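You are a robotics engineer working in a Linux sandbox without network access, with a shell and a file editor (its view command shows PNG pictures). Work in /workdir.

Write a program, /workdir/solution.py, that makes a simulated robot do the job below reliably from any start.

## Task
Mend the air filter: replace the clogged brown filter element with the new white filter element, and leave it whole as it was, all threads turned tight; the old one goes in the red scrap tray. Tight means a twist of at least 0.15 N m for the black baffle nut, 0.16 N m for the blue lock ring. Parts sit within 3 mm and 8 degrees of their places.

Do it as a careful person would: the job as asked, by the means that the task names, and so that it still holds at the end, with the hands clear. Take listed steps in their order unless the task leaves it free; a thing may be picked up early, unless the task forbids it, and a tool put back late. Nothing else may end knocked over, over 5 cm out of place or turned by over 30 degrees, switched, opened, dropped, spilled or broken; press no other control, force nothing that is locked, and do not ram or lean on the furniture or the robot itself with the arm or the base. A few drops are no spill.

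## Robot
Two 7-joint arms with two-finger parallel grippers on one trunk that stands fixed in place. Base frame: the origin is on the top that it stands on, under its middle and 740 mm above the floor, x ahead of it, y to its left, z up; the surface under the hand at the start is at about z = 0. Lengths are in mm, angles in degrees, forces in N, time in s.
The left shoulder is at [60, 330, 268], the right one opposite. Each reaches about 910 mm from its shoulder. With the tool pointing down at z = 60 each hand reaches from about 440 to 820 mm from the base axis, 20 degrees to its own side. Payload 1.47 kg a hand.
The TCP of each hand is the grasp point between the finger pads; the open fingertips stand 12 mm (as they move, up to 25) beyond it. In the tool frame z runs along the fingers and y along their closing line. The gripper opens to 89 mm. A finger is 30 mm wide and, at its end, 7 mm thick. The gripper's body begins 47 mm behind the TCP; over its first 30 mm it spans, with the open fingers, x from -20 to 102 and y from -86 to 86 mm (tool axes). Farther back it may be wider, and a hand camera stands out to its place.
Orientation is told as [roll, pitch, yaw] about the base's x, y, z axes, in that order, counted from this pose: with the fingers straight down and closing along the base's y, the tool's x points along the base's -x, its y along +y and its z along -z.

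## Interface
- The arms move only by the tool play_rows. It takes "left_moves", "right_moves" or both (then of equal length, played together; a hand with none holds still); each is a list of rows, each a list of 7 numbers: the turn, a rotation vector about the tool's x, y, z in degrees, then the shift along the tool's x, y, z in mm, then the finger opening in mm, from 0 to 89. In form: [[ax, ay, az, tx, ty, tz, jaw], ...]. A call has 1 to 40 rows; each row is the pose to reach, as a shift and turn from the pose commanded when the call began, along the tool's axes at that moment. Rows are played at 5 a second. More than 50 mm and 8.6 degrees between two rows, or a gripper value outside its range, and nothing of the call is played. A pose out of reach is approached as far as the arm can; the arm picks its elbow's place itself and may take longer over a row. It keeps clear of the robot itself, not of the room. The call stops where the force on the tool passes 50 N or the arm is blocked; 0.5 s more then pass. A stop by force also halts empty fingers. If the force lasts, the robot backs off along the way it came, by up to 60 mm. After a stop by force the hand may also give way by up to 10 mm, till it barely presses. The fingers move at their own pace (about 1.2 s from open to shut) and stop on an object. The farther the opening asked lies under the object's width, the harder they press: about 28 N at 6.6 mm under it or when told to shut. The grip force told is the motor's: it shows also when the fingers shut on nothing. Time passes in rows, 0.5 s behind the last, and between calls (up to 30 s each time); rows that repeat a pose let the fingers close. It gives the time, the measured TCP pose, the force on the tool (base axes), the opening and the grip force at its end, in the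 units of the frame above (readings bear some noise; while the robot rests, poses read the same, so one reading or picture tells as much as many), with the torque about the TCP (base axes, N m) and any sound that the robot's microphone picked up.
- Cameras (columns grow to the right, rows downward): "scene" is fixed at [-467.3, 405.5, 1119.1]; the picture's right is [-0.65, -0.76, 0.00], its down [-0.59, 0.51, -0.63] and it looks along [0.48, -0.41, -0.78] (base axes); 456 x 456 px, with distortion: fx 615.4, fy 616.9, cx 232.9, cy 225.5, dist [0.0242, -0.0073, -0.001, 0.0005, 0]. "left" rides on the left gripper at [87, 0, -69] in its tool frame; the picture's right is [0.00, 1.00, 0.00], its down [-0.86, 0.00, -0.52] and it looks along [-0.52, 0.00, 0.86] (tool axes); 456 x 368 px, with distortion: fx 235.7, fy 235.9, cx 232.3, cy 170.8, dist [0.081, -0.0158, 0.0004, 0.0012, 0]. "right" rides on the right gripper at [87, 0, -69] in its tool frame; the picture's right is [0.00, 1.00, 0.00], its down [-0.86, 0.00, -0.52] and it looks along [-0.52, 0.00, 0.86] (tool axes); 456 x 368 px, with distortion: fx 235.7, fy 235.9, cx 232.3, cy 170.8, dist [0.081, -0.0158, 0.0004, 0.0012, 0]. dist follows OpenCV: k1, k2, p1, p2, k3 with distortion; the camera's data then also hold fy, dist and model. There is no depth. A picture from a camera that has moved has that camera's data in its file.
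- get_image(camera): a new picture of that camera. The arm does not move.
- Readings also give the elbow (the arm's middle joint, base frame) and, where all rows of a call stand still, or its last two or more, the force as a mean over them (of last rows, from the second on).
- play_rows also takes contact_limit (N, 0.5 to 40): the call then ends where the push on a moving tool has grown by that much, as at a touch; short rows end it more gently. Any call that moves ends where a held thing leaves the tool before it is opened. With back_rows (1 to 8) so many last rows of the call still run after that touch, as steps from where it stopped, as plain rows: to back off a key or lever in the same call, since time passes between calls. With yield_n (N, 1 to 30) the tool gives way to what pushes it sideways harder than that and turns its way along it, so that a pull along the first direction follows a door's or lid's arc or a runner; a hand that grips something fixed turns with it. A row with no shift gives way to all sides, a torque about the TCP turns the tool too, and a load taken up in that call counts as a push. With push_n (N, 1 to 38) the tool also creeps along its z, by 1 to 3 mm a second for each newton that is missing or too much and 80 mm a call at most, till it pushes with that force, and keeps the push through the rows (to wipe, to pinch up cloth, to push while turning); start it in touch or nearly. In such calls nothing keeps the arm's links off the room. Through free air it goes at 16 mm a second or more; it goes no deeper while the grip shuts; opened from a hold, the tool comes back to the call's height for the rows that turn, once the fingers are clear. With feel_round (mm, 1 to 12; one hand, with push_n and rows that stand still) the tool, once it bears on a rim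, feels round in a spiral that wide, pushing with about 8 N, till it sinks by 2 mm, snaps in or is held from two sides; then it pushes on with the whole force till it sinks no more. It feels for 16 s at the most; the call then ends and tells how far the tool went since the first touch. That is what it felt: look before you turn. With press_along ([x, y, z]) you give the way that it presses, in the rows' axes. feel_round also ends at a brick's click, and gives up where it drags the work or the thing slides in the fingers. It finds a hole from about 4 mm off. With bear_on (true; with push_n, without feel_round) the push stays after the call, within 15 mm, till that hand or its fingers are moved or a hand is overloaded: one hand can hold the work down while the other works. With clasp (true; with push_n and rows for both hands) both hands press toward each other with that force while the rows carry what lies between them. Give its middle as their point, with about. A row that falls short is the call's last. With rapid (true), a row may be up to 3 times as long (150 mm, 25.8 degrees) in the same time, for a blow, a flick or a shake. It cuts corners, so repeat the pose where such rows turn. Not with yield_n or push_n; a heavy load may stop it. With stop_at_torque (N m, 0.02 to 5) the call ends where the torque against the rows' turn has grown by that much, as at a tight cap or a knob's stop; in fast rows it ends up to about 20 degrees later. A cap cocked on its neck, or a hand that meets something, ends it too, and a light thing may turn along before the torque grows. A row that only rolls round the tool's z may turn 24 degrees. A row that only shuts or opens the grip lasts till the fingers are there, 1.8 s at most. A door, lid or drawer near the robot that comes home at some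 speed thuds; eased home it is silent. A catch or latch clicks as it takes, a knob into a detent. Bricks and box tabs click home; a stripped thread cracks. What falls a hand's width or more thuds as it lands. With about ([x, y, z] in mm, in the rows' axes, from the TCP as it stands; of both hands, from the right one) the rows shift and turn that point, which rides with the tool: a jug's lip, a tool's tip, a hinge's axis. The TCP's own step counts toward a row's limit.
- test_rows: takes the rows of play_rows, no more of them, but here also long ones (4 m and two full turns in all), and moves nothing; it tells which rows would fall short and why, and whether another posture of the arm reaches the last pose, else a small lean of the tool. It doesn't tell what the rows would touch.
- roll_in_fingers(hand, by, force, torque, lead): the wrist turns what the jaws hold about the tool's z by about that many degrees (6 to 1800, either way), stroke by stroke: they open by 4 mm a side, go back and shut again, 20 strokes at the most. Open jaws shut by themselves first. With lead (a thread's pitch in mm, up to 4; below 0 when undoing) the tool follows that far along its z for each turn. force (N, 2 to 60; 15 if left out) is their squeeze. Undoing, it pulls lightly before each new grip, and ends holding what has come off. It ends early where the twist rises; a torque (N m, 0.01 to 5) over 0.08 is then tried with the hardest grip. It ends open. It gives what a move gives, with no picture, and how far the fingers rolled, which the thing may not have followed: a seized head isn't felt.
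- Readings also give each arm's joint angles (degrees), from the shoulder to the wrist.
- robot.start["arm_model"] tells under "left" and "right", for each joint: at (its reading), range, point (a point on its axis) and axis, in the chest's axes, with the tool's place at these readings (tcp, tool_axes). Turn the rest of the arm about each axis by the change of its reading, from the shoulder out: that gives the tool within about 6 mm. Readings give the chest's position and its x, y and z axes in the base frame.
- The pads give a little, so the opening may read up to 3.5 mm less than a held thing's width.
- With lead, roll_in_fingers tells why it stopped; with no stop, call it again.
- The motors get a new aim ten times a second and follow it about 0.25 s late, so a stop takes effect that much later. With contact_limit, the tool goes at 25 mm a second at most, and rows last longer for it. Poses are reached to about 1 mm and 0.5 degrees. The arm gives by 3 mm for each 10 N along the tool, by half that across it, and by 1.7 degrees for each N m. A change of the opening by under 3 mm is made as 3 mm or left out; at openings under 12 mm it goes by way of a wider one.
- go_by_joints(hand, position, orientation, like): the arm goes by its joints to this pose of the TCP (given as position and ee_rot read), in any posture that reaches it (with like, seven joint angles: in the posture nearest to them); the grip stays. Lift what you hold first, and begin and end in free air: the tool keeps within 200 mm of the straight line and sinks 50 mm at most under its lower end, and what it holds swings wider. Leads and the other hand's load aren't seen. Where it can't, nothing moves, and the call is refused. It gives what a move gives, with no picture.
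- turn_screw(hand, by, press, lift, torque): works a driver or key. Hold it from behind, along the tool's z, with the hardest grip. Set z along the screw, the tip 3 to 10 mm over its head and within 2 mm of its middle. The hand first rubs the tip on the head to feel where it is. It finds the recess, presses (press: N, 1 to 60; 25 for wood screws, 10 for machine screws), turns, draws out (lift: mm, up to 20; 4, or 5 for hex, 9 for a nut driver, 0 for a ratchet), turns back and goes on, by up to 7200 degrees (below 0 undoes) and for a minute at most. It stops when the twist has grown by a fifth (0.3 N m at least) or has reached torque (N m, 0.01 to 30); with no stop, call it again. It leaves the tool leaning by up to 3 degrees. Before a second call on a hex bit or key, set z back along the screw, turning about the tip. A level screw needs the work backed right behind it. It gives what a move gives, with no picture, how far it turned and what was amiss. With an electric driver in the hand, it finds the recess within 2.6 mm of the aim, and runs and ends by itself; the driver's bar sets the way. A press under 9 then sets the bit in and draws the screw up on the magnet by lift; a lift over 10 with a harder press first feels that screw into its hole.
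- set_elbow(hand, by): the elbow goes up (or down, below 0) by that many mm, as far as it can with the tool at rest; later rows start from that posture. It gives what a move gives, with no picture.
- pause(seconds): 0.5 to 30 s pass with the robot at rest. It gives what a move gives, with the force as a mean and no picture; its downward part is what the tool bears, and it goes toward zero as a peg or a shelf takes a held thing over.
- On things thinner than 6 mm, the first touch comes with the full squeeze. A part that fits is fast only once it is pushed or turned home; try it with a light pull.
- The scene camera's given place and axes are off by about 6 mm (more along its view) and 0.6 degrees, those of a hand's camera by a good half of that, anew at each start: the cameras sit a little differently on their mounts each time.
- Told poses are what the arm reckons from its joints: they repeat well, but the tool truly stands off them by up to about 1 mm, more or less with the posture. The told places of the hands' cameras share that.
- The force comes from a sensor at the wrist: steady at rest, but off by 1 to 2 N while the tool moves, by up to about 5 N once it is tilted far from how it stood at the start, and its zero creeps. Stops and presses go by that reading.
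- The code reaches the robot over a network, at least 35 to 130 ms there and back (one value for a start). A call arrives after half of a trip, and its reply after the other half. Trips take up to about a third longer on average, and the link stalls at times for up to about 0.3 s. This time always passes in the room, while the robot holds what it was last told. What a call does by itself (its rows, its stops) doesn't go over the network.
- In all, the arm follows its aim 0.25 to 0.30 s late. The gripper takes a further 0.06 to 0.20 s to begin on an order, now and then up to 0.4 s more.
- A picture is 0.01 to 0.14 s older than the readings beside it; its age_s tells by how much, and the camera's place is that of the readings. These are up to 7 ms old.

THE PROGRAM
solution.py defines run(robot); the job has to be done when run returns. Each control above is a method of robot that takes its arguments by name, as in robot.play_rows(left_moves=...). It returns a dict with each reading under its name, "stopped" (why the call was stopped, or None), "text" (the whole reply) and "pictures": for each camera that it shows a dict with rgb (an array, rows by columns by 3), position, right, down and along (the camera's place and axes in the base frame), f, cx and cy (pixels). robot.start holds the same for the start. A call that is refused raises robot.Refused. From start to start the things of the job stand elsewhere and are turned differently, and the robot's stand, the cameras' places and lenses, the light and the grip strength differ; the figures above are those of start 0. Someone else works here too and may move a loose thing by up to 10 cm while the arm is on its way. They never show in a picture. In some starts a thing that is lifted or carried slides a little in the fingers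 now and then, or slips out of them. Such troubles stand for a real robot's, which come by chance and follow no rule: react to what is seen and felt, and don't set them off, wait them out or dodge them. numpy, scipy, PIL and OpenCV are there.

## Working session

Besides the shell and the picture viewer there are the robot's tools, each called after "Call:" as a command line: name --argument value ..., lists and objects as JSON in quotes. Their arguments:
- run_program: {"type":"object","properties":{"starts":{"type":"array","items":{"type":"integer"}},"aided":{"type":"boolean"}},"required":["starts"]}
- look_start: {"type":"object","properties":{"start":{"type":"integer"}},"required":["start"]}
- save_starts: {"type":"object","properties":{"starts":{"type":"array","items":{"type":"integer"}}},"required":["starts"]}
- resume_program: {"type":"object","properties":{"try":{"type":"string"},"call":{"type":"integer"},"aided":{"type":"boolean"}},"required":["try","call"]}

Start 0 reads:
time_s: 0.0
left_position: [388.6, -48.1, 334.6]
left_ee_rot: [0.0, 0.0, 0.0]
left_contact_force: [0.0, 0.0, 0.0]
left_torque: [0.0, 0.0, 0.0]
left_gripper_width: 88.7
left_grasp_force: 0.1
left_joint angles: [48.7, 4.3, 0.3, 94.3, 0.0, 81.4, -131.0]
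left_elbow: [109.1, 274.0, 556.0]
right_position: [418.3, -486.4, 371.6]
right_ee_rot: [0.0, 0.0, 0.0]
right_contact_force: [0.0, 0.0, 0.0]
right_torque: [0.0, 0.0, 0.0]
right_gripper_width: 88.7
right_grasp_force: 0.1
right_joint angles: [-66.2, -20.6, 34.1, 109.9, 11.4, 87.5, 145.7]
right_elbow: [61.9, -261.1, 557.9]
chest position: [-0.1, -0.1, 268.0]
chest axes: [[1.0, 0.0, 0.0], [0.0, 1.0, 0.0], [0.0, 0.0, 1.0]]
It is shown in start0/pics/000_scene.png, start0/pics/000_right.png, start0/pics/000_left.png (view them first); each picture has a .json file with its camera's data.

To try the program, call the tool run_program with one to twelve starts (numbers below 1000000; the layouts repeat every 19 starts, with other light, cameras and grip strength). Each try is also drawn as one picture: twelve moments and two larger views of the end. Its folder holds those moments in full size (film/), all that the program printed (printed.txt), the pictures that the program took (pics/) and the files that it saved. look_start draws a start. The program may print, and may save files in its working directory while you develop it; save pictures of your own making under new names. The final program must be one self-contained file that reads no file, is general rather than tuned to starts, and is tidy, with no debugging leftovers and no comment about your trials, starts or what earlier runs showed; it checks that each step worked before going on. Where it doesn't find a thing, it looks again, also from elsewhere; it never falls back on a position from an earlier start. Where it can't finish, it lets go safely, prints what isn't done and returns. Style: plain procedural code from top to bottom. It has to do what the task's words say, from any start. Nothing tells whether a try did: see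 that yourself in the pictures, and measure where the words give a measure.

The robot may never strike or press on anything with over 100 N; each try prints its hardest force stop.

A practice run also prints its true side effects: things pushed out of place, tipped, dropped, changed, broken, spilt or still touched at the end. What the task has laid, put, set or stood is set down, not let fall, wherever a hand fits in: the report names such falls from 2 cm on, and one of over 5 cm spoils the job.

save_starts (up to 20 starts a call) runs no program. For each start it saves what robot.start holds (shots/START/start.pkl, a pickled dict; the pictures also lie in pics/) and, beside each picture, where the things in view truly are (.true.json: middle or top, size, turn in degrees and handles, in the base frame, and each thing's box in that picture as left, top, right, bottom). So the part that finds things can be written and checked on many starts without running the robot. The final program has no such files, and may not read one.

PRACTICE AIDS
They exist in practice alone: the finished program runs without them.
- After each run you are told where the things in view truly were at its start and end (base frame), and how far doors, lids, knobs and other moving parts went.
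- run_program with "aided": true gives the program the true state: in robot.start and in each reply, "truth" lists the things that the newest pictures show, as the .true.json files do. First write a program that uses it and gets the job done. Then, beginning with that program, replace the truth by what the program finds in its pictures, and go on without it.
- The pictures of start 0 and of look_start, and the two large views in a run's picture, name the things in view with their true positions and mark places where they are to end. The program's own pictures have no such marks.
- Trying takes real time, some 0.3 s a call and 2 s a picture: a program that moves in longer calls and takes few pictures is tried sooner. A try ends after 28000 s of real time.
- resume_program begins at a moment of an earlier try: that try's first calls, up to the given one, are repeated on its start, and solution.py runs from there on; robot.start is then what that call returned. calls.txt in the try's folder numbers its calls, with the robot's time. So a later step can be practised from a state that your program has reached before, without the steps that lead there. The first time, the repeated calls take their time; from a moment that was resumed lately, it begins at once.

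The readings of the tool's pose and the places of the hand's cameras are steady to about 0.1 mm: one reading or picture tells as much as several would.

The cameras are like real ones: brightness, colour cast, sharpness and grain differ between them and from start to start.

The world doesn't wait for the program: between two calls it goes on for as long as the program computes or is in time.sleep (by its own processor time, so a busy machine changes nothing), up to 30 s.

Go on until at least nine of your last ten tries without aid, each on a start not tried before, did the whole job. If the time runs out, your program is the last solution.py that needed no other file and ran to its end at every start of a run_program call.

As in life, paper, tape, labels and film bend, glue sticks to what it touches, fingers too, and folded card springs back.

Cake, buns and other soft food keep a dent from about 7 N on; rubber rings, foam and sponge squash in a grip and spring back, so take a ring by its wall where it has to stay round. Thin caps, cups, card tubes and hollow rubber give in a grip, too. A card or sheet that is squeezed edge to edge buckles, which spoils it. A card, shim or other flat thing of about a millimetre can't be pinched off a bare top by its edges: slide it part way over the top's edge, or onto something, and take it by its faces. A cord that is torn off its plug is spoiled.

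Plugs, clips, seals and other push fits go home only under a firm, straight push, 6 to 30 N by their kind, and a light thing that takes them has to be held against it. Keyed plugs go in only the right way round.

```bash
cd /workdir; ls -laR . | head -50; cat start0/pics/*.json; nproc; python3 -V
```

```text
.:
total 16
drwxr-xr-x  4 agent agent 4096 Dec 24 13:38 .
drwxr-xr-x 22 root  root  4096 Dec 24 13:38 ..
drwxr-xr-x  2 agent agent 4096 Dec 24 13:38 pics
drwxr-xr-x  3 agent agent 4096 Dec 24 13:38 start0

./pics:
total 8
drwxr-xr-x 2 agent agent 4096 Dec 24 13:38 .
drwxr-xr-x 4 agent agent 4096 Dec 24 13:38 ..

./start0:
total 12
drwxr-xr-x 3 agent agent 4096 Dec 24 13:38 .
drwxr-xr-x 4 agent agent 4096 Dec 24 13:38 ..
drwxr-xr-x 2 agent agent 4096 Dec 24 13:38 pics

./start0/pics:
total 736
drwxr-xr-x 2 agent agent   4096 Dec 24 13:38 .
drwxr-xr-x 3 agent agent   4096 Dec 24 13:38 ..
-rw-r--r-- 1 agent agent    271 Jan  1  1970 000_left.json
-rw-r--r-- 1 agent agent 198514 Jan  1  1970 000_left.png
-rw-r--r-- 1 agent agent    271 Jan  1  1970 000_right.json
-rw-r--r-- 1 agent agent 201515 Jan  1  1970 000_right.png
-rw-r--r-- 1 agent agent    275 Jan  1  1970 000_scene.json
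-rw-r--r-- 1 agent agent 327158 Jan  1  1970 000_scene.png
{"position": [301.7, -47.4, 403.5], "right": [0.0004, 1.0, -0.0003], "down": [0.8559, -0.0001, 0.5172], "along": [0.5172, -0.0005, -0.8559], "f": 235.7, "cx": 232.3, "cy": 170.8, "fy": 235.9, "dist": [0.081, -0.0158, 0.0004, 0.0012, 0], "model": "radial", "age_s": 0.044}{"position": [331.3, -486.8, 441.1], "right": [0.0001, 1.0, -0.0005], "down": [0.8558, 0.0002, 0.5173], "along": [0.5173, -0.0004, -0.8558], "f": 235.7, "cx": 232.3, "cy": 170.8, "fy": 235.9, "dist": [0.081, -0.0158, 0.0004, 0.0012, 0], "model": "radial", "age_s": 0.043}{"position": [-467.3, 405.5, 1119.1], "right": [-0.6509, -0.7591, 0.0], "down": [-0.5893, 0.5053, -0.6303], "along": [0.4785, -0.4103, -0.7763], "f": 615.4, "cx": 232.9, "cy": 225.5, "fy": 616.9, "dist": [0.0242, -0.0073, -0.001, 0.0005, 0], "model": "radial", "age_s": 0.09}2
Python 3.13.15
```

View /workdir/start0/pics/000_scene.png

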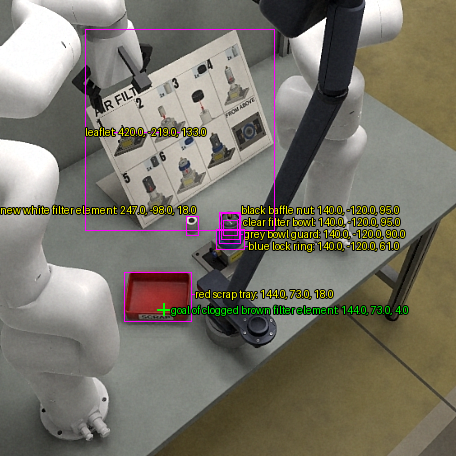

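View /workdir/start0/pics/000_right.png

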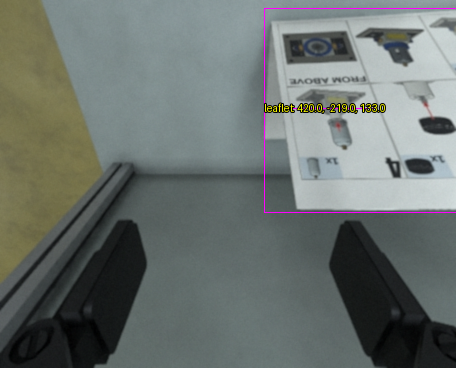

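View /workdir/start0/pics/000_left.png

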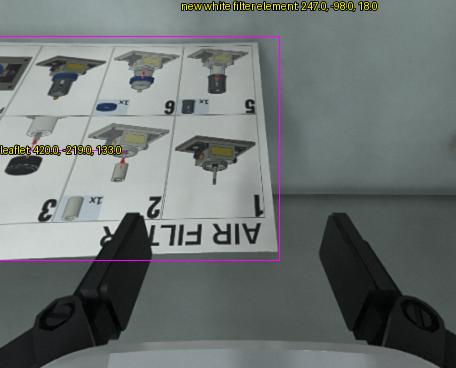

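Call:
save_starts --starts '[0,1,2,3,4,5,6,7,8,9,10,11,12,13,14,15,16,17,18]'

```text
shots/0: start.pkl, pics/000_scene.true.json, pics/000_right.true.json, pics/000_left.true.json
shots/1: start.pkl, pics/000_scene.true.json, pics/000_right.true.json, pics/000_left.true.json
shots/2: start.pkl, pics/000_scene.true.json, pics/000_right.true.json, pics/000_left.true.json
shots/3: start.pkl, pics/000_scene.true.json, pics/000_right.true.json, pics/000_left.true.json
shots/4: start.pkl, pics/000_scene.true.json, pics/000_right.true.json, pics/000_left.true.json
shots/5: start.pkl, pics/000_scene.true.json, pics/000_right.true.json, pics/000_left.true.json
shots/6: start.pkl, pics/000_scene.true.json, pics/000_right.true.json, pics/000_left.true.json
shots/7: start.pkl, pics/000_scene.true.json, pics/000_right.true.json, pics/000_left.true.json
shots/8: start.pkl, pics/000_scene.true.json, pics/000_right.true.json, pics/000_left.true.json
shots/9: start.pkl, pics/000_scene.true.json, pics/000_right.true.json, pics/000_left.true.json
shots/10: start.pkl, pics/000_scene.true.json, pics/000_right.true.json, pics/000_left.true.json
shots/11: start.pkl, pics/000_scene.true.json, pics/000_right.true.json, pics/000_left.true.json
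shots/12: start.pkl, pics/000_scene.true.json, pics/000_right.true.json, pics/000_left.true.json
shots/13: start.pkl, pics/000_scene.true.json, pics/000_right.true.json, pics/000_left.true.json
shots/14: start.pkl, pics/000_scene.true.json, pics/000_right.true.json, pics/000_left.true.json
shots/15: start.pkl, pics/000_scene.true.json, pics/000_right.true.json, pics/000_left.true.json
shots/16: start.pkl, pics/000_scene.true.json, pics/000_right.true.json, pics/000_left.true.json
shots/17: start.pkl, pics/000_scene.true.json, pics/000_right.true.json, pics/000_left.true.json
shots/18: start.pkl, pics/000_scene.true.json, pics/000_right.true.json, pics/000_left.true.json
```

```bash
cd /workdir; ls -R shots | head -40; cat shots/0/pics/*scene*.true.json
```

```text
shots:
0
1
10
11
12
13
14
15
16
17
18
2
3
4
5
6
7
8
9

shots/0:
pics
start.pkl

shots/0/pics:
000_left.json
000_left.png
000_left.true.json
000_right.json
000_right.png
000_right.true.json
000_scene.json
000_scene.png
000_scene.true.json

shots/1:
pics
start.pkl

{"time_s": 0.0, "things": [{"name": "new white filter element", "centre": [247.0, -98.0, 18.0], "size": [25.0, 24.0, 36.0], "yaw": -4.0, "tilt": 0, "foot_top_z": [0.0, 36.0], "box": [186, 216, 198, 235]}, {"name": "clear filter bowl", "centre": [140.0, -120.0, 95.0], "size": [42.0, 42.0, 86.0], "yaw": -90.0, "tilt": 0, "foot_top_z": [52.0, 138.0], "box": [221, 213, 239, 239]}, {"name": "grey bowl guard", "centre": [140.0, -120.0, 90.0], "size": [50.0, 49.0, 58.0], "yaw": -90.0, "tilt": 0, "foot_top_z": [61.0, 119.0], "box": [219, 212, 240, 243]}, {"name": "black baffle nut", "centre": [140.0, -120.0, 95.0], "size": [30.0, 30.0, 14.0], "yaw": -90.0, "tilt": 0, "foot_top_z": [88.0, 102.0], "box": [223, 220, 237, 235]}, {"name": "blue lock ring", "centre":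 [140.0, -120.0, 61.0], "size": [58.0, 58.0, 16.0], "yaw": -90.0, "tilt": 0, "foot_top_z": [53.0, 69.0], "box": [216, 229, 244, 249]}, {"name": "scrap", "top": [144.0, 73.0, 4.0], "size": [124.0, 94.0], "yaw": -132.0}, {"name": "leaflet", "centre": [420.0, -219.0, 133.0], "size": [420.0, 193.0, 265.0], "yaw": -89.0, "tilt": 0, "foot_top_z": [0.0, 265.0], "box": [85, 29, 274, 230]}, {"name": "red scrap tray", "centre": [144.0, 73.0, 18.0], "size": [130.0, 100.0, 35.0], "yaw": -132.0, "tilt": 0, "foot_top_z": [0.0, 35.0], "box": [124, 272, 191, 321]}]}
```

```bash
cd /workdir; cat > summ.py <<'E'
import json,pickle,numpy as np
for s in range(19):
    t=json.load(open(f'shots/{s}/pics/000_scene.true.json'))
    st=pickle.load(open(f'shots/{s}/start.pkl','rb'))
    print('---',s, st['left_position'],st['right_position'],st['left_ee_rot'],st['right_ee_rot'], st['pictures']['scene']['position'])
    for th in t['things']:
        print('   ',th['name'],th.get('centre',th.get('top')),th['size'],th['yaw'],th.get('foot_top_z'))
E
python3 summ.py; python3 -c "
import pickle
st=pickle.load(open('shots/0/start.pkl','rb'))
for k,v in st.items():
    if k!='pictures': print(k,v)
for k,v in st['pictures'].items(): print(k,{a:(b if a!='rgb' else b.shape) for a,b in v.items()})
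"
```

```text
--- 0 [388.6, -48.1, 334.6] [418.3, -486.4, 371.6] [0.0, 0.0, 0.0] [0.0, 0.0, 0.0] [-467.3  405.5 1119.1]
    new white filter element [247.0, -98.0, 18.0] [25.0, 24.0, 36.0] -4.0 [0.0, 36.0]
    clear filter bowl [140.0, -120.0, 95.0] [42.0, 42.0, 86.0] -90.0 [52.0, 138.0]
    grey bowl guard [140.0, -120.0, 90.0] [50.0, 49.0, 58.0] -90.0 [61.0, 119.0]
    black baffle nut [140.0, -120.0, 95.0] [30.0, 30.0, 14.0] -90.0 [88.0, 102.0]
    blue lock ring [140.0, -120.0, 61.0] [58.0, 58.0, 16.0] -90.0 [53.0, 69.0]
    scrap [144.0, 73.0, 4.0] [124.0, 94.0] -132.0 None
    leaflet [420.0, -219.0, 133.0] [420.0, 193.0, 265.0] -89.0 [0.0, 265.0]
    red scrap tray [144.0, 73.0, 18.0] [130.0, 100.0, 35.0] -132.0 [0.0, 35.0]
--- 1 [391.6, 18.3, 414.5] [292.9, -259.9, 417.7] [0.1, 0.0, 0.0] [0.0, 0.0, 0.0] [-207.4 -125.4 1055.2]
    new white filter element [121.0, -110.0, 18.0] [25.0, 24.0, 36.0] -116.0 [0.0, 36.0]
    clear filter bowl [190.0, -170.0, 95.0] [42.0, 42.0, 86.0] -90.0 [52.0, 138.0]
    grey bowl guard [190.0, -170.0, 90.0] [50.0, 49.0, 58.0] -90.0 [61.0, 119.0]
    black baffle nut [190.0, -170.0, 95.0] [30.0, 30.0, 14.0] -90.0 [88.0, 102.0]
    blue lock ring [190.0, -170.0, 61.0] [58.0, 58.0, 16.0] -90.0 [53.0, 69.0]
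    scrap [305.0, 233.0, 4.0] [124.0, 94.0] -92.0 None
    leaflet [429.0, -246.0, 133.0] [420.0, 193.0, 265.0] -75.0 [0.0, 265.0]
--- 2 [369.1, 131.1, 402.2] [392.5, -245.7, 332.7] [0.1, 0.0, 0.0] [-0.1, 0.0, -0.1] [-259.  -970.3 1503.4]
    new white filter element [274.0, 62.0, 18.0] [25.0, 24.0, 36.0] -33.0 [0.0, 36.0]
    clear filter bowl [140.0, -120.0, 95.0] [42.0, 42.0, 86.0] -90.0 [52.0, 138.0]
    grey bowl guard [140.0, -120.0, 90.0] [50.0, 49.0, 58.0] -90.0 [61.0, 119.0]
    black baffle nut [140.0, -120.0, 95.0] [30.0, 30.0, 14.0] -90.0 [88.0, 102.0]
    blue lock ring [140.0, -120.0, 61.0] [58.0, 58.0, 16.0] -90.0 [53.0, 69.0]
    scrap [386.0, 202.0, 4.0] [124.0, 94.0] -121.0 None
    leaflet [406.0, -256.0, 133.0] [420.0, 193.0, 265.0] -75.0 [0.0, 265.0]
    red scrap tray [386.0, 202.0, 18.0] [130.0, 100.0, 35.0] -121.0 [0.0, 35.0]
--- 3 [319.5, -24.4, 414.9] [438.5, -499.2, 379.6] [0.0, 0.0, 0.0] [0.0, 0.0, 0.0] [ -72.6   57.8 1081.3]
    new white filter element [117.0, -51.0, 18.0] [25.0, 24.0, 36.0] -118.0 [0.0, 36.0]
    clear filter bowl [190.0, -170.0, 95.0] [42.0, 42.0, 86.0] -90.0 [52.0, 138.0]
    grey bowl guard [190.0, -170.0, 90.0] [50.0, 49.0, 58.0] -90.0 [61.0, 119.0]
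    black baffle nut [190.0, -170.0, 95.0] [30.0, 30.0, 14.0] -90.0 [88.0, 102.0]
    blue lock ring [190.0, -170.0, 61.0] [58.0, 58.0, 16.0] -90.0 [53.0, 69.0]
    clogged brown filter element [190.0, -170.0, 70.0] [25.0, 24.0, 36.0] -90.0 [52.0, 88.0]
    scrap [279.0, 116.0, 4.0] [124.0, 94.0] 158.0 None
    leaflet [474.0, -180.0, 133.0] [420.0, 193.0, 265.0] -89.0 [0.0, 265.0]
    red scrap tray [279.0, 116.0, 18.0] [130.0, 100.0, 35.0] 158.0 [0.0, 35.0]
--- 4 [460.8, 41.4, 344.8] [359.0, -291.7, 332.1] [0.0, 0.0, 0.0] [0.0, 0.0, 0.0] [ -45.8  -18.6 1009.7]
    new white filter element [228.0, -177.0, 18.0] [25.0, 24.0, 36.0] -44.0 [0.0, 36.0]
    clear filter bowl [140.0, -120.0, 95.0] [42.0, 42.0, 86.0] -90.0 [52.0, 138.0]
    grey bowl guard [140.0, -120.0, 90.0] [50.0, 49.0, 58.0] -90.0 [61.0, 119.0]
    black baffle nut [140.0, -120.0, 95.0] [30.0, 30.0, 14.0] -90.0 [88.0, 102.0]
    blue lock ring [140.0, -120.0, 61.0] [58.0, 58.0, 16.0] -90.0 [53.0, 69.0]
    scrap [419.0, 114.0, 4.0] [124.0, 94.0] -69.0 None
    leaflet [411.0, -233.0, 133.0] [420.0, 193.0, 265.0] -103.0 [0.0, 265.0]
    red scrap tray [419.0, 114.0, 18.0] [130.0, 100.0, 35.0] -69.0 [0.0, 35.0]
--- 5 [318.9, -31.9, 383.4] [361.1, -401.9, 369.5] [0.0, 0.0, 0.0] [0.0, -0.1, 0.0] [-182.   233.8  827.8]
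    new white filter element [102.0, -40.0, 18.0] [25.0, 24.0, 36.0] -137.0 [0.0, 36.0]
    clear filter bowl [140.0, -170.0, 95.0] [42.0, 42.0, 86.0] -90.0 [52.0, 138.0]
    grey bowl guard [140.0, -170.0, 90.0] [50.0, 49.0, 58.0] -90.0 [61.0, 119.0]
    black baffle nut [140.0, -170.0, 95.0] [30.0, 30.0, 14.0] -90.0 [88.0, 102.0]
    blue lock ring [140.0, -170.0, 61.0] [58.0, 58.0, 16.0] -90.0 [53.0, 69.0]
    clogged brown filter element [140.0, -170.0, 70.0] [25.0, 24.0, 36.0] -90.0 [52.0, 88.0]
    scrap [288.0, -123.0, 4.0] [124.0, 94.0] 88.0 None
    leaflet [479.0, -188.0, 133.0] [420.0, 193.0, 265.0] -95.0 [0.0, 265.0]
    red scrap tray [288.0, -123.0, 18.0] [130.0, 100.0, 35.0] 88.0 [0.0, 35.0]
--- 6 [349.2, 176.5, 337.4] [375.8, -111.1, 379.6] [0.1, -0.2, -0.1] [0.0, -0.1, -0.1] [-167.  -144.7 1031.5]
    new white filter element [180.0, 49.0, 18.0] [25.0, 24.0, 36.0] 54.0 [0.0, 36.0]
    clear filter bowl [190.0, -70.0, 95.0] [42.0, 42.0, 86.0] -90.0 [52.0, 138.0]
    grey bowl guard [190.0, -70.0, 90.0] [50.0, 49.0, 58.0] -90.0 [61.0, 119.0]
    black baffle nut [190.0, -70.0, 95.0] [30.0, 30.0, 14.0] -90.0 [88.0, 102.0]
    blue lock ring [190.0, -70.0, 61.0] [58.0, 58.0, 16.0] -90.0 [53.0, 69.0]
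    scrap [339.0, 263.0, 4.0] [124.0, 94.0] -94.0 None
    leaflet [453.0, -180.0, 133.0] [420.0, 193.0, 265.0] -77.0 [0.0, 265.0]
    red scrap tray [339.0, 263.0, 18.0] [130.0, 100.0, 35.0] -94.0 [0.0, 35.0]
--- 7 [317.9, -43.1, 402.1] [431.0, -466.6, 385.4] [0.0, 0.0, 0.0] [0.0, 0.0, 0.0] [-193.5  365.4  873. ]
    new white filter element [174.0, -289.0, 18.0] [25.0, 24.0, 36.0] -33.0 [0.0, 36.0]
    clear filter bowl [140.0, -170.0, 95.0] [42.0, 42.0, 86.0] -90.0 [52.0, 138.0]
    grey bowl guard [140.0, -170.0, 90.0] [50.0, 49.0, 58.0] -90.0 [61.0, 119.0]
    black baffle nut [140.0, -170.0, 95.0] [30.0, 30.0, 14.0] -90.0 [88.0, 102.0]
    blue lock ring [140.0, -170.0, 61.0] [58.0, 58.0, 16.0] -90.0 [53.0, 69.0]
    scrap [212.0, 109.0, 4.0] [124.0, 94.0] -132.0 None
    leaflet [396.0, -236.0, 133.0] [420.0, 193.0, 265.0] -90.0 [0.0, 265.0]
    red scrap tray [212.0, 109.0, 18.0] [130.0, 100.0, 35.0] -132.0 [0.0, 35.0]
--- 8 [391.1, -22.5, 399.6] [345.0, -435.2, 410.5] [0.0, 0.0, 0.0] [0.2, 0.0, 0.0] [-100.6   -2.3  777.8]
    new white filter element [137.0, -54.0, 18.0] [25.0, 24.0, 36.0] -65.0 [0.0, 36.0]
    clear filter bowl [140.0, -220.0, 95.0] [42.0, 42.0, 86.0] -90.0 [52.0, 138.0]
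    grey bowl guard [140.0, -220.0, 90.0] [50.0, 49.0, 58.0] -90.0 [61.0, 119.0]
    black baffle nut [140.0, -220.0, 95.0] [30.0, 30.0, 14.0] -90.0 [88.0, 102.0]
    blue lock ring [140.0, -220.0, 61.0] [58.0, 58.0, 16.0] -90.0 [53.0, 69.0]
    scrap [244.0, 218.0, 4.0] [124.0, 94.0] -134.0 None
    leaflet [392.0, -267.0, 133.0] [420.0, 193.0, 265.0] -79.0 [0.0, 265.0]
--- 9 [503.9, 19.7, 348.7] [438.9, -489.4, 328.7] [-0.2, 0.2, 0.2] [0.0, 0.0, -0.1] [-89.5   3.9 787.5]
    new white filter element [235.0, 55.0, 18.0] [25.0, 24.0, 36.0] -58.0 [0.0, 36.0]
    clear filter bowl [190.0, -220.0, 95.0] [42.0, 42.0, 86.0] -90.0 [52.0, 138.0]
    grey bowl guard [190.0, -220.0, 90.0] [50.0, 49.0, 58.0] -90.0 [61.0, 119.0]
    black baffle nut [190.0, -220.0, 95.0] [30.0, 30.0, 14.0] -90.0 [88.0, 102.0]
    blue lock ring [190.0, -220.0, 61.0] [58.0, 58.0, 16.0] -90.0 [53.0, 69.0]
    scrap [264.0, 210.0, 4.0] [124.0, 94.0] -75.0 None
    leaflet [450.0, -302.0, 133.0] [420.0, 193.0, 265.0] -94.0 [0.0, 265.0]
    foam crash pad [530.0, 300.0, 10.0] [96.0, 38.0, 20.0] -89.0 [0.0, 20.0]
--- 10 [391.9, 6.2, 414.3] [364.7, -284.6, 391.7] [0.0, 0.1, 0.0] [0.0, 0.0, 0.0] [ -71.5 -138.3 1015.1]
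    new white filter element [288.0, -147.0, 18.0] [25.0, 24.0, 36.0] 170.0 [0.0, 36.0]
    clear filter bowl [190.0, -170.0, 95.0] [42.0, 42.0, 86.0] -90.0 [52.0, 138.0]
    grey bowl guard [190.0, -170.0, 90.0] [50.0, 49.0, 58.0] -90.0 [61.0, 119.0]
    black baffle nut [190.0, -170.0, 95.0] [30.0, 30.0, 14.0] -90.0 [88.0, 102.0]
    blue lock ring [190.0, -170.0, 61.0] [58.0, 58.0, 16.0] -90.0 [53.0, 69.0]
    scrap [349.0, 218.0, 4.0] [124.0, 94.0] -97.0 None
    leaflet [460.0, -203.0, 133.0] [420.0, 193.0, 265.0] -98.0 [0.0, 265.0]
--- 11 [319.3, 25.0, 379.8] [386.0, -369.5, 313.4] [0.1, 0.1, -0.1] [0.0, -0.1, 0.0] [-67.5  94.6 960.2]
    new white filter element [374.0, 116.0, 18.0] [25.0, 24.0, 36.0] 0.0 [0.0, 36.0]
    clear filter bowl [190.0, -170.0, 95.0] [42.0, 42.0, 86.0] -90.0 [52.0, 138.0]
    grey bowl guard [190.0, -170.0, 90.0] [50.0, 49.0, 58.0] -90.0 [61.0, 119.0]
    black baffle nut [190.0, -170.0, 95.0] [30.0, 30.0, 14.0] -90.0 [88.0, 102.0]
    blue lock ring [190.0, -170.0, 61.0] [58.0, 58.0, 16.0] -90.0 [53.0, 69.0]
    clogged brown filter element [190.0, -170.0, 70.0] [25.0, 24.0, 36.0] -90.0 [52.0, 88.0]
    scrap [156.0, 73.0, 4.0] [124.0, 94.0] 47.0 None
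    leaflet [499.0, -178.0, 133.0] [420.0, 193.0, 265.0] -97.0 [0.0, 265.0]
    red scrap tray [156.0, 73.0, 18.0] [130.0, 100.0, 35.0] 47.0 [0.0, 35.0]
--- 12 [463.1, 16.3, 361.4] [344.6, -309.3, 397.4] [0.1, 0.0, 0.2] [0.0, 0.0, 0.0] [-626.7  316.6 1545.4]
    new white filter element [177.0, -54.0, 18.0] [25.0, 24.0, 36.0] -115.0 [0.0, 36.0]
    clear filter bowl [190.0, -170.0, 95.0] [42.0, 42.0, 86.0] -90.0 [52.0, 138.0]
    grey bowl guard [190.0, -170.0, 90.0] [50.0, 49.0, 58.0] -90.0 [61.0, 119.0]
    black baffle nut [190.0, -170.0, 95.0] [30.0, 30.0, 14.0] -90.0 [88.0, 102.0]
    blue lock ring [190.0, -170.0, 61.0] [58.0, 58.0, 16.0] -90.0 [53.0, 69.0]
    scrap [427.0, 127.0, 4.0] [124.0, 94.0] -132.0 None
    leaflet [496.0, -306.0, 133.0] [420.0, 193.0, 265.0] -73.0 [0.0, 265.0]
    red scrap tray [427.0, 127.0, 18.0] [130.0, 100.0, 35.0] -132.0 [0.0, 35.0]
--- 13 [391.4, -16.6, 390.7] [337.9, -316.4, 358.4] [0.0, 0.0, 0.0] [0.0, 0.0, 0.0] [ -57.8 -274.7  952.6]
    new white filter element [264.0, -67.0, 18.0] [25.0, 24.0, 36.0] 43.0 [0.0, 36.0]
    clear filter bowl [190.0, -170.0, 95.0] [42.0, 42.0, 86.0] -90.0 [52.0, 138.0]
    grey bowl guard [190.0, -170.0, 90.0] [50.0, 49.0, 58.0] -90.0 [61.0, 119.0]
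    black baffle nut [190.0, -170.0, 95.0] [30.0, 30.0, 14.0] -90.0 [88.0, 102.0]
    blue lock ring [190.0, -170.0, 61.0] [58.0, 58.0, 16.0] -90.0 [53.0, 69.0]
    scrap [195.0, 94.0, 4.0] [124.0, 94.0] -11.0 None
    leaflet [453.0, -212.0, 133.0] [420.0, 193.0, 265.0] -100.0 [0.0, 265.0]
    red scrap tray [195.0, 94.0, 18.0] [130.0, 100.0, 35.0] -11.0 [0.0, 35.0]
--- 14 [318.1, 33.0, 407.2] [351.9, -300.4, 367.8] [0.0, 0.0, -0.2] [0.0, 0.0, 0.0] [ 169.8 -949.8  511.3]
    new white filter element [268.0, -11.0, 18.0] [25.0, 24.0, 36.0] 74.0 [0.0, 36.0]
    clear filter bowl [140.0, -170.0, 95.0] [42.0, 42.0, 86.0] -90.0 [52.0, 138.0]
    grey bowl guard [140.0, -170.0, 90.0] [50.0, 49.0, 58.0] -90.0 [61.0, 119.0]
    black baffle nut [140.0, -170.0, 95.0] [30.0, 30.0, 14.0] -90.0 [88.0, 102.0]
    blue lock ring [140.0, -170.0, 61.0] [58.0, 58.0, 16.0] -90.0 [53.0, 69.0]
    clogged brown filter element [140.0, -170.0, 70.0] [25.0, 24.0, 36.0] -90.0 [52.0, 88.0]
    scrap [335.0, 234.0, 4.0] [124.0, 94.0] -101.0 None
    leaflet [410.0, -290.0, 133.0] [420.0, 193.0, 265.0] -70.0 [0.0, 265.0]
    red scrap tray [335.0, 234.0, 18.0] [130.0, 100.0, 35.0] -101.0 [0.0, 35.0]
--- 15 [319.2, 30.0, 402.2] [341.0, -312.6, 394.5] [-0.1, -0.1, 0.0] [-0.1, 0.0, 0.0] [ -56.9 -519.5  819.9]
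    new white filter element [269.0, 11.0, 18.0] [25.0, 24.0, 36.0] 89.0 [0.0, 36.0]
    clear filter bowl [190.0, -220.0, 95.0] [42.0, 42.0, 86.0] -90.0 [52.0, 138.0]
    grey bowl guard [190.0, -220.0, 90.0] [50.0, 49.0, 58.0] -90.0 [61.0, 119.0]
    black baffle nut [190.0, -220.0, 95.0] [30.0, 30.0, 14.0] -90.0 [88.0, 102.0]
    blue lock ring [190.0, -220.0, 61.0] [58.0, 58.0, 16.0] -90.0 [53.0, 69.0]
    clogged brown filter element [190.0, -220.0, 70.0] [25.0, 24.0, 36.0] -90.0 [52.0, 88.0]
    scrap [411.0, 148.0, 4.0] [124.0, 94.0] -120.0 None
    leaflet [486.0, -172.0, 133.0] [420.0, 193.0, 265.0] -92.0 [0.0, 265.0]
    red scrap tray [411.0, 148.0, 18.0] [130.0, 100.0, 35.0] -120.0 [0.0, 35.0]
--- 16 [390.5, -32.8, 293.1] [403.4, -426.3, 417.4] [0.0, 0.0, 0.0] [0.0, 0.0, -0.1] [ -294.2 -1145.4   563.4]
    new white filter element [331.0, -57.0, 18.0] [25.0, 24.0, 36.0] 66.0 [0.0, 36.0]
    clear filter bowl [190.0, -220.0, 95.0] [42.0, 42.0, 86.0] -90.0 [52.0, 138.0]
    grey bowl guard [190.0, -220.0, 90.0] [50.0, 49.0, 58.0] -90.0 [61.0, 119.0]
    black baffle nut [190.0, -220.0, 95.0] [30.0, 30.0, 14.0] -90.0 [88.0, 102.0]
    blue lock ring [190.0, -220.0, 61.0] [58.0, 58.0, 16.0] -90.0 [53.0, 69.0]
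    clogged brown filter element [190.0, -220.0, 70.0] [25.0, 24.0, 36.0] -90.0 [52.0, 88.0]
    scrap [497.0, 78.0, 4.0] [124.0, 94.0] -141.0 None
    red scrap tray [497.0, 78.0, 18.0] [130.0, 100.0, 35.0] -141.0 [0.0, 35.0]
    leaflet [506.0, -260.0, 133.0] [420.0, 193.0, 265.0] -96.0 [0.0, 265.0]
--- 17 [388.5, -49.1, 293.4] [336.2, -418.6, 399.0] [0.0, -0.1, -0.1] [0.1, 0.0, -0.1] [ -92.1   91.  1024.2]
    new white filter element [230.0, -298.0, 18.0] [25.0, 24.0, 36.0] -30.0 [0.0, 36.0]
    clear filter bowl [140.0, -220.0, 95.0] [42.0, 42.0, 86.0] -90.0 [52.0, 138.0]
    grey bowl guard [140.0, -220.0, 90.0] [50.0, 49.0, 58.0] -90.0 [61.0, 119.0]
    black baffle nut [140.0, -220.0, 95.0] [30.0, 30.0, 14.0] -90.0 [88.0, 102.0]
    blue lock ring [140.0, -220.0, 61.0] [58.0, 58.0, 16.0] -90.0 [53.0, 69.0]
    scrap [279.0, 141.0, 4.0] [124.0, 94.0] -128.0 None
    leaflet [447.0, -198.0, 133.0] [420.0, 193.0, 265.0] -92.0 [0.0, 265.0]
    red scrap tray [279.0, 141.0, 18.0] [130.0, 100.0, 35.0] -128.0 [0.0, 35.0]
--- 18 [462.5, -11.4, 367.8] [424.2, -422.4, 378.6] [0.0, 0.0, 0.0] [0.0, -0.1, 0.0] [-92.8 -10.3 785. ]
    new white filter element [239.0, -55.0, 18.0] [25.0, 24.0, 36.0] 147.0 [0.0, 36.0]
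    clear filter bowl [190.0, -170.0, 95.0] [42.0, 42.0, 86.0] -90.0 [52.0, 138.0]
    grey bowl guard [190.0, -170.0, 90.0] [50.0, 49.0, 58.0] -90.0 [61.0, 119.0]
    black baffle nut [190.0, -170.0, 95.0] [30.0, 30.0, 14.0] -90.0 [88.0, 102.0]
    blue lock ring [190.0, -170.0, 61.0] [58.0, 58.0, 16.0] -90.0 [53.0, 69.0]
    scrap [434.0, 83.0, 4.0] [124.0, 94.0] -71.0 None
    leaflet [497.0, -247.0, 133.0] [420.0, 193.0, 265.0] -98.0 [0.0, 265.0]
    red scrap tray [434.0, 83.0, 18.0] [130.0, 100.0, 35.0] -71.0 [0.0, 35.0]
stopped None
text time_s: 0.0
left_position: [388.6, -48.1, 334.6]
left_ee_rot: [0.0, 0.0, 0.0]
left_contact_force: [0.0, 0.0, 0.0]
left_torque: [0.0, 0.0, 0.0]
left_gripper_width: 88.7
left_grasp_force: 0.1
left_joint angles: [48.7, 4.3, 0.3, 94.3, 0.0, 81.4, -131.0]
left_elbow: [109.1, 274.0, 556.0]
right_position: [418.3, -486.4, 371.6]
right_ee_rot: [0.0, 0.0, 0.0]
right_contact_force: [0.0, 0.0, 0.0]
right_torque: [0.0, 0.0, 0.0]
right_gripper_width: 88.7
right_grasp_force: 0.1
right_joint angles: [-66.2, -20.6, 34.1, 109.9, 11.4, 87.5, 145.7]
right_elbow: [61.9, -261.1, 557.9]
chest position: [-0.1, -0.1, 268.0]
chest axes: [[1.0, 0.0, 0.0], [0.0, 1.0, 0.0], [0.0, 0.0, 1.0]]
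time_s 0.0
left_position [388.6, -48.1, 334.6]
left_ee_rot [0.0, 0.0, 0.0]
left_contact_force [0.0, 0.0, 0.0]
left_torque [0.0, 0.0, 0.0]
left_gripper_width 88.7
left_grasp_force 0.1
left_joint angles [48.7, 4.3, 0.3, 94.3, 0.0, 81.4, -131.0]
left_elbow [109.1, 274.0, 556.0]
right_position [418.3, -486.4, 371.6]
right_ee_rot [0.0, 0.0, 0.0]
right_contact_force [0.0, 0.0, 0.0]
right_torque [0.0, 0.0, 0.0]
right_gripper_width 88.7
right_grasp_force 0.1
right_joint angles [-66.2, -20.6, 34.1, 109.9, 11.4, 87.5, 145.7]
right_elbow [61.9, -261.1, 557.9]
chest position [-0.1, -0.1, 268.0]
chest axes [[1.0, 0.0, 0.0], [0.0, 1.0, 0.0], [0.0, 0.0, 1.0]]
arm_model {'left': {'at': [48.73, 4.29, 0.27, 94.34, -0.04, 81.35, -131.01], 'range': [[-175.0, 175.0], [-116.0, 118.0], [-175.0, 175.0], [-3.0, 181.0], [-175.0, 175.0], [-95.0, 178.0], [-175.0, 175.0]], 'point': [[60.0, 330.0, 0.0], [60.0, 330.0, 0.0], [74.5, 313.5, 292.2], [108.8, 274.0, 288.3], [338.6, 9.7, 313.5], [338.6, 9.7, 313.5], [388.5, -47.7, 216.5]], 'axis': [[0.0, 0.0, -1.0], [0.7516, 0.6596, 0.0], [-0.0494, 0.0563, -0.9972], [0.7547, 0.656, -0.0004], [-0.6486, 0.7462, 0.1502], [0.7548, 0.656, 0.0004], [-0.0005, -0.0001, 1.0]], 'slides': [False, False, False, False, False, False, False], 'tcp': [388.6, -47.7, 66.7], 'tool_axes': [[-1.0, 0.0003, -0.0005], [0.0003, 1.0, 0.0001], [0.0005, 0.0001, -1.0]]}, 'right': {'at': [-66.19, -20.6, 34.08, 109.85, 11.39, 87.49, 145.66], 'range': [[-175.0, 175.0], [-116.0, 118.0], [-175.0, 175.0], [-3.0, 181.0], [-175.0, 175.0], [-95.0, 178.0], [-175.0, 175.0]], 'point': [[60.0, -330.0, 0.0], [60.0, -330.0, 0.0], [18.4, -235.7, 274.3], [61.7, -261.0, 289.6], [355.6, -443.4, 350.5], [355.6, -443.4, 350.5], [418.3, -486.3, 253.5]], 'axis': [[0.0, 0.0, 1.0], [0.9149, 0.4037, 0.0], [-0.1421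, 0.322, 0.936], [0.5461, 0.8142, -0.1972], [0.8247, -0.5638, -0.0437], [0.5644, 0.8255, 0.0002], [0.0002, 0.0001, -1.0]], 'slides': [False, False, False, False, False, False, False], 'tcp': [418.4, -486.2, 103.7], 'tool_axes': [[-1.0, 0.0003, -0.0002], [0.0003, 1.0, 0.0001], [0.0002, 0.0001, -1.0]]}}
scene {'position': array([-467.3,  405.5, 1119.1]), 'right': array([-0.6509, -0.7591,  0.    ]), 'down': array([-0.5893,  0.5053, -0.6303]), 'along': array([ 0.4785, -0.4103, -0.7763]), 'f': 615.4, 'cx': 232.9, 'cy': 225.5, 'fy': 616.9, 'dist': array([ 0.0242, -0.0073, -0.001 ,  0.0005,  0.    ]), 'model': 'radial', 'age_s': 0.09, 'rgb': (456, 456, 3)}
right {'position': array([ 331.3, -486.8,  441.1]), 'right': array([ 1.e-04,  1.e+00, -5.e-04]), 'down': array([8.558e-01, 2.000e-04, 5.173e-01]), 'along': array([ 5.173e-01, -4.000e-04, -8.558e-01]), 'f': 235.7, 'cx': 232.3, 'cy': 170.8, 'fy': 235.9, 'dist': array([ 0.081 , -0.0158,  0.0004,  0.0012,  0.    ]), 'model': 'radial', 'age_s': 0.043, 'rgb': (368, 456, 3)}
left {'position': array([301.7, -47.4, 403.5]), 'right': array([ 4.e-04,  1.e+00, -3.e-04]), 'down': array([ 8.559e-01, -1.000e-04,  5.172e-01]), 'along': array([ 5.172e-01, -5.000e-04, -8.559e-01]), 'f': 235.7, 'cx': 232.3, 'cy': 170.8, 'fy': 235.9, 'dist': array([ 0.081 , -0.0158,  0.0004,  0.0012,  0.    ]), 'model': 'radial', 'age_s': 0.044, 'rgb': (368, 456, 3)}
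```

```bash
cd /workdir; python3 -c "
from PIL import Image
ims=[Image.open(f'shots/{s}/pics/000_scene.png') for s in range(19)]
for k in range(2):
    W=Image.new('RGB',(456*4,456*3))
    for i,im in enumerate(ims[k*10:k*10+10]): W.paste(im,((i%4)*456,(i//4)*456))
    W.save(f'/tmp/sc{k}.png')
im=ims[0].crop((70,20,290,330)).resize((880,1240),Image.LANCZOS); im.save('/tmp/z.png')
"
```

```text
(no output)
```

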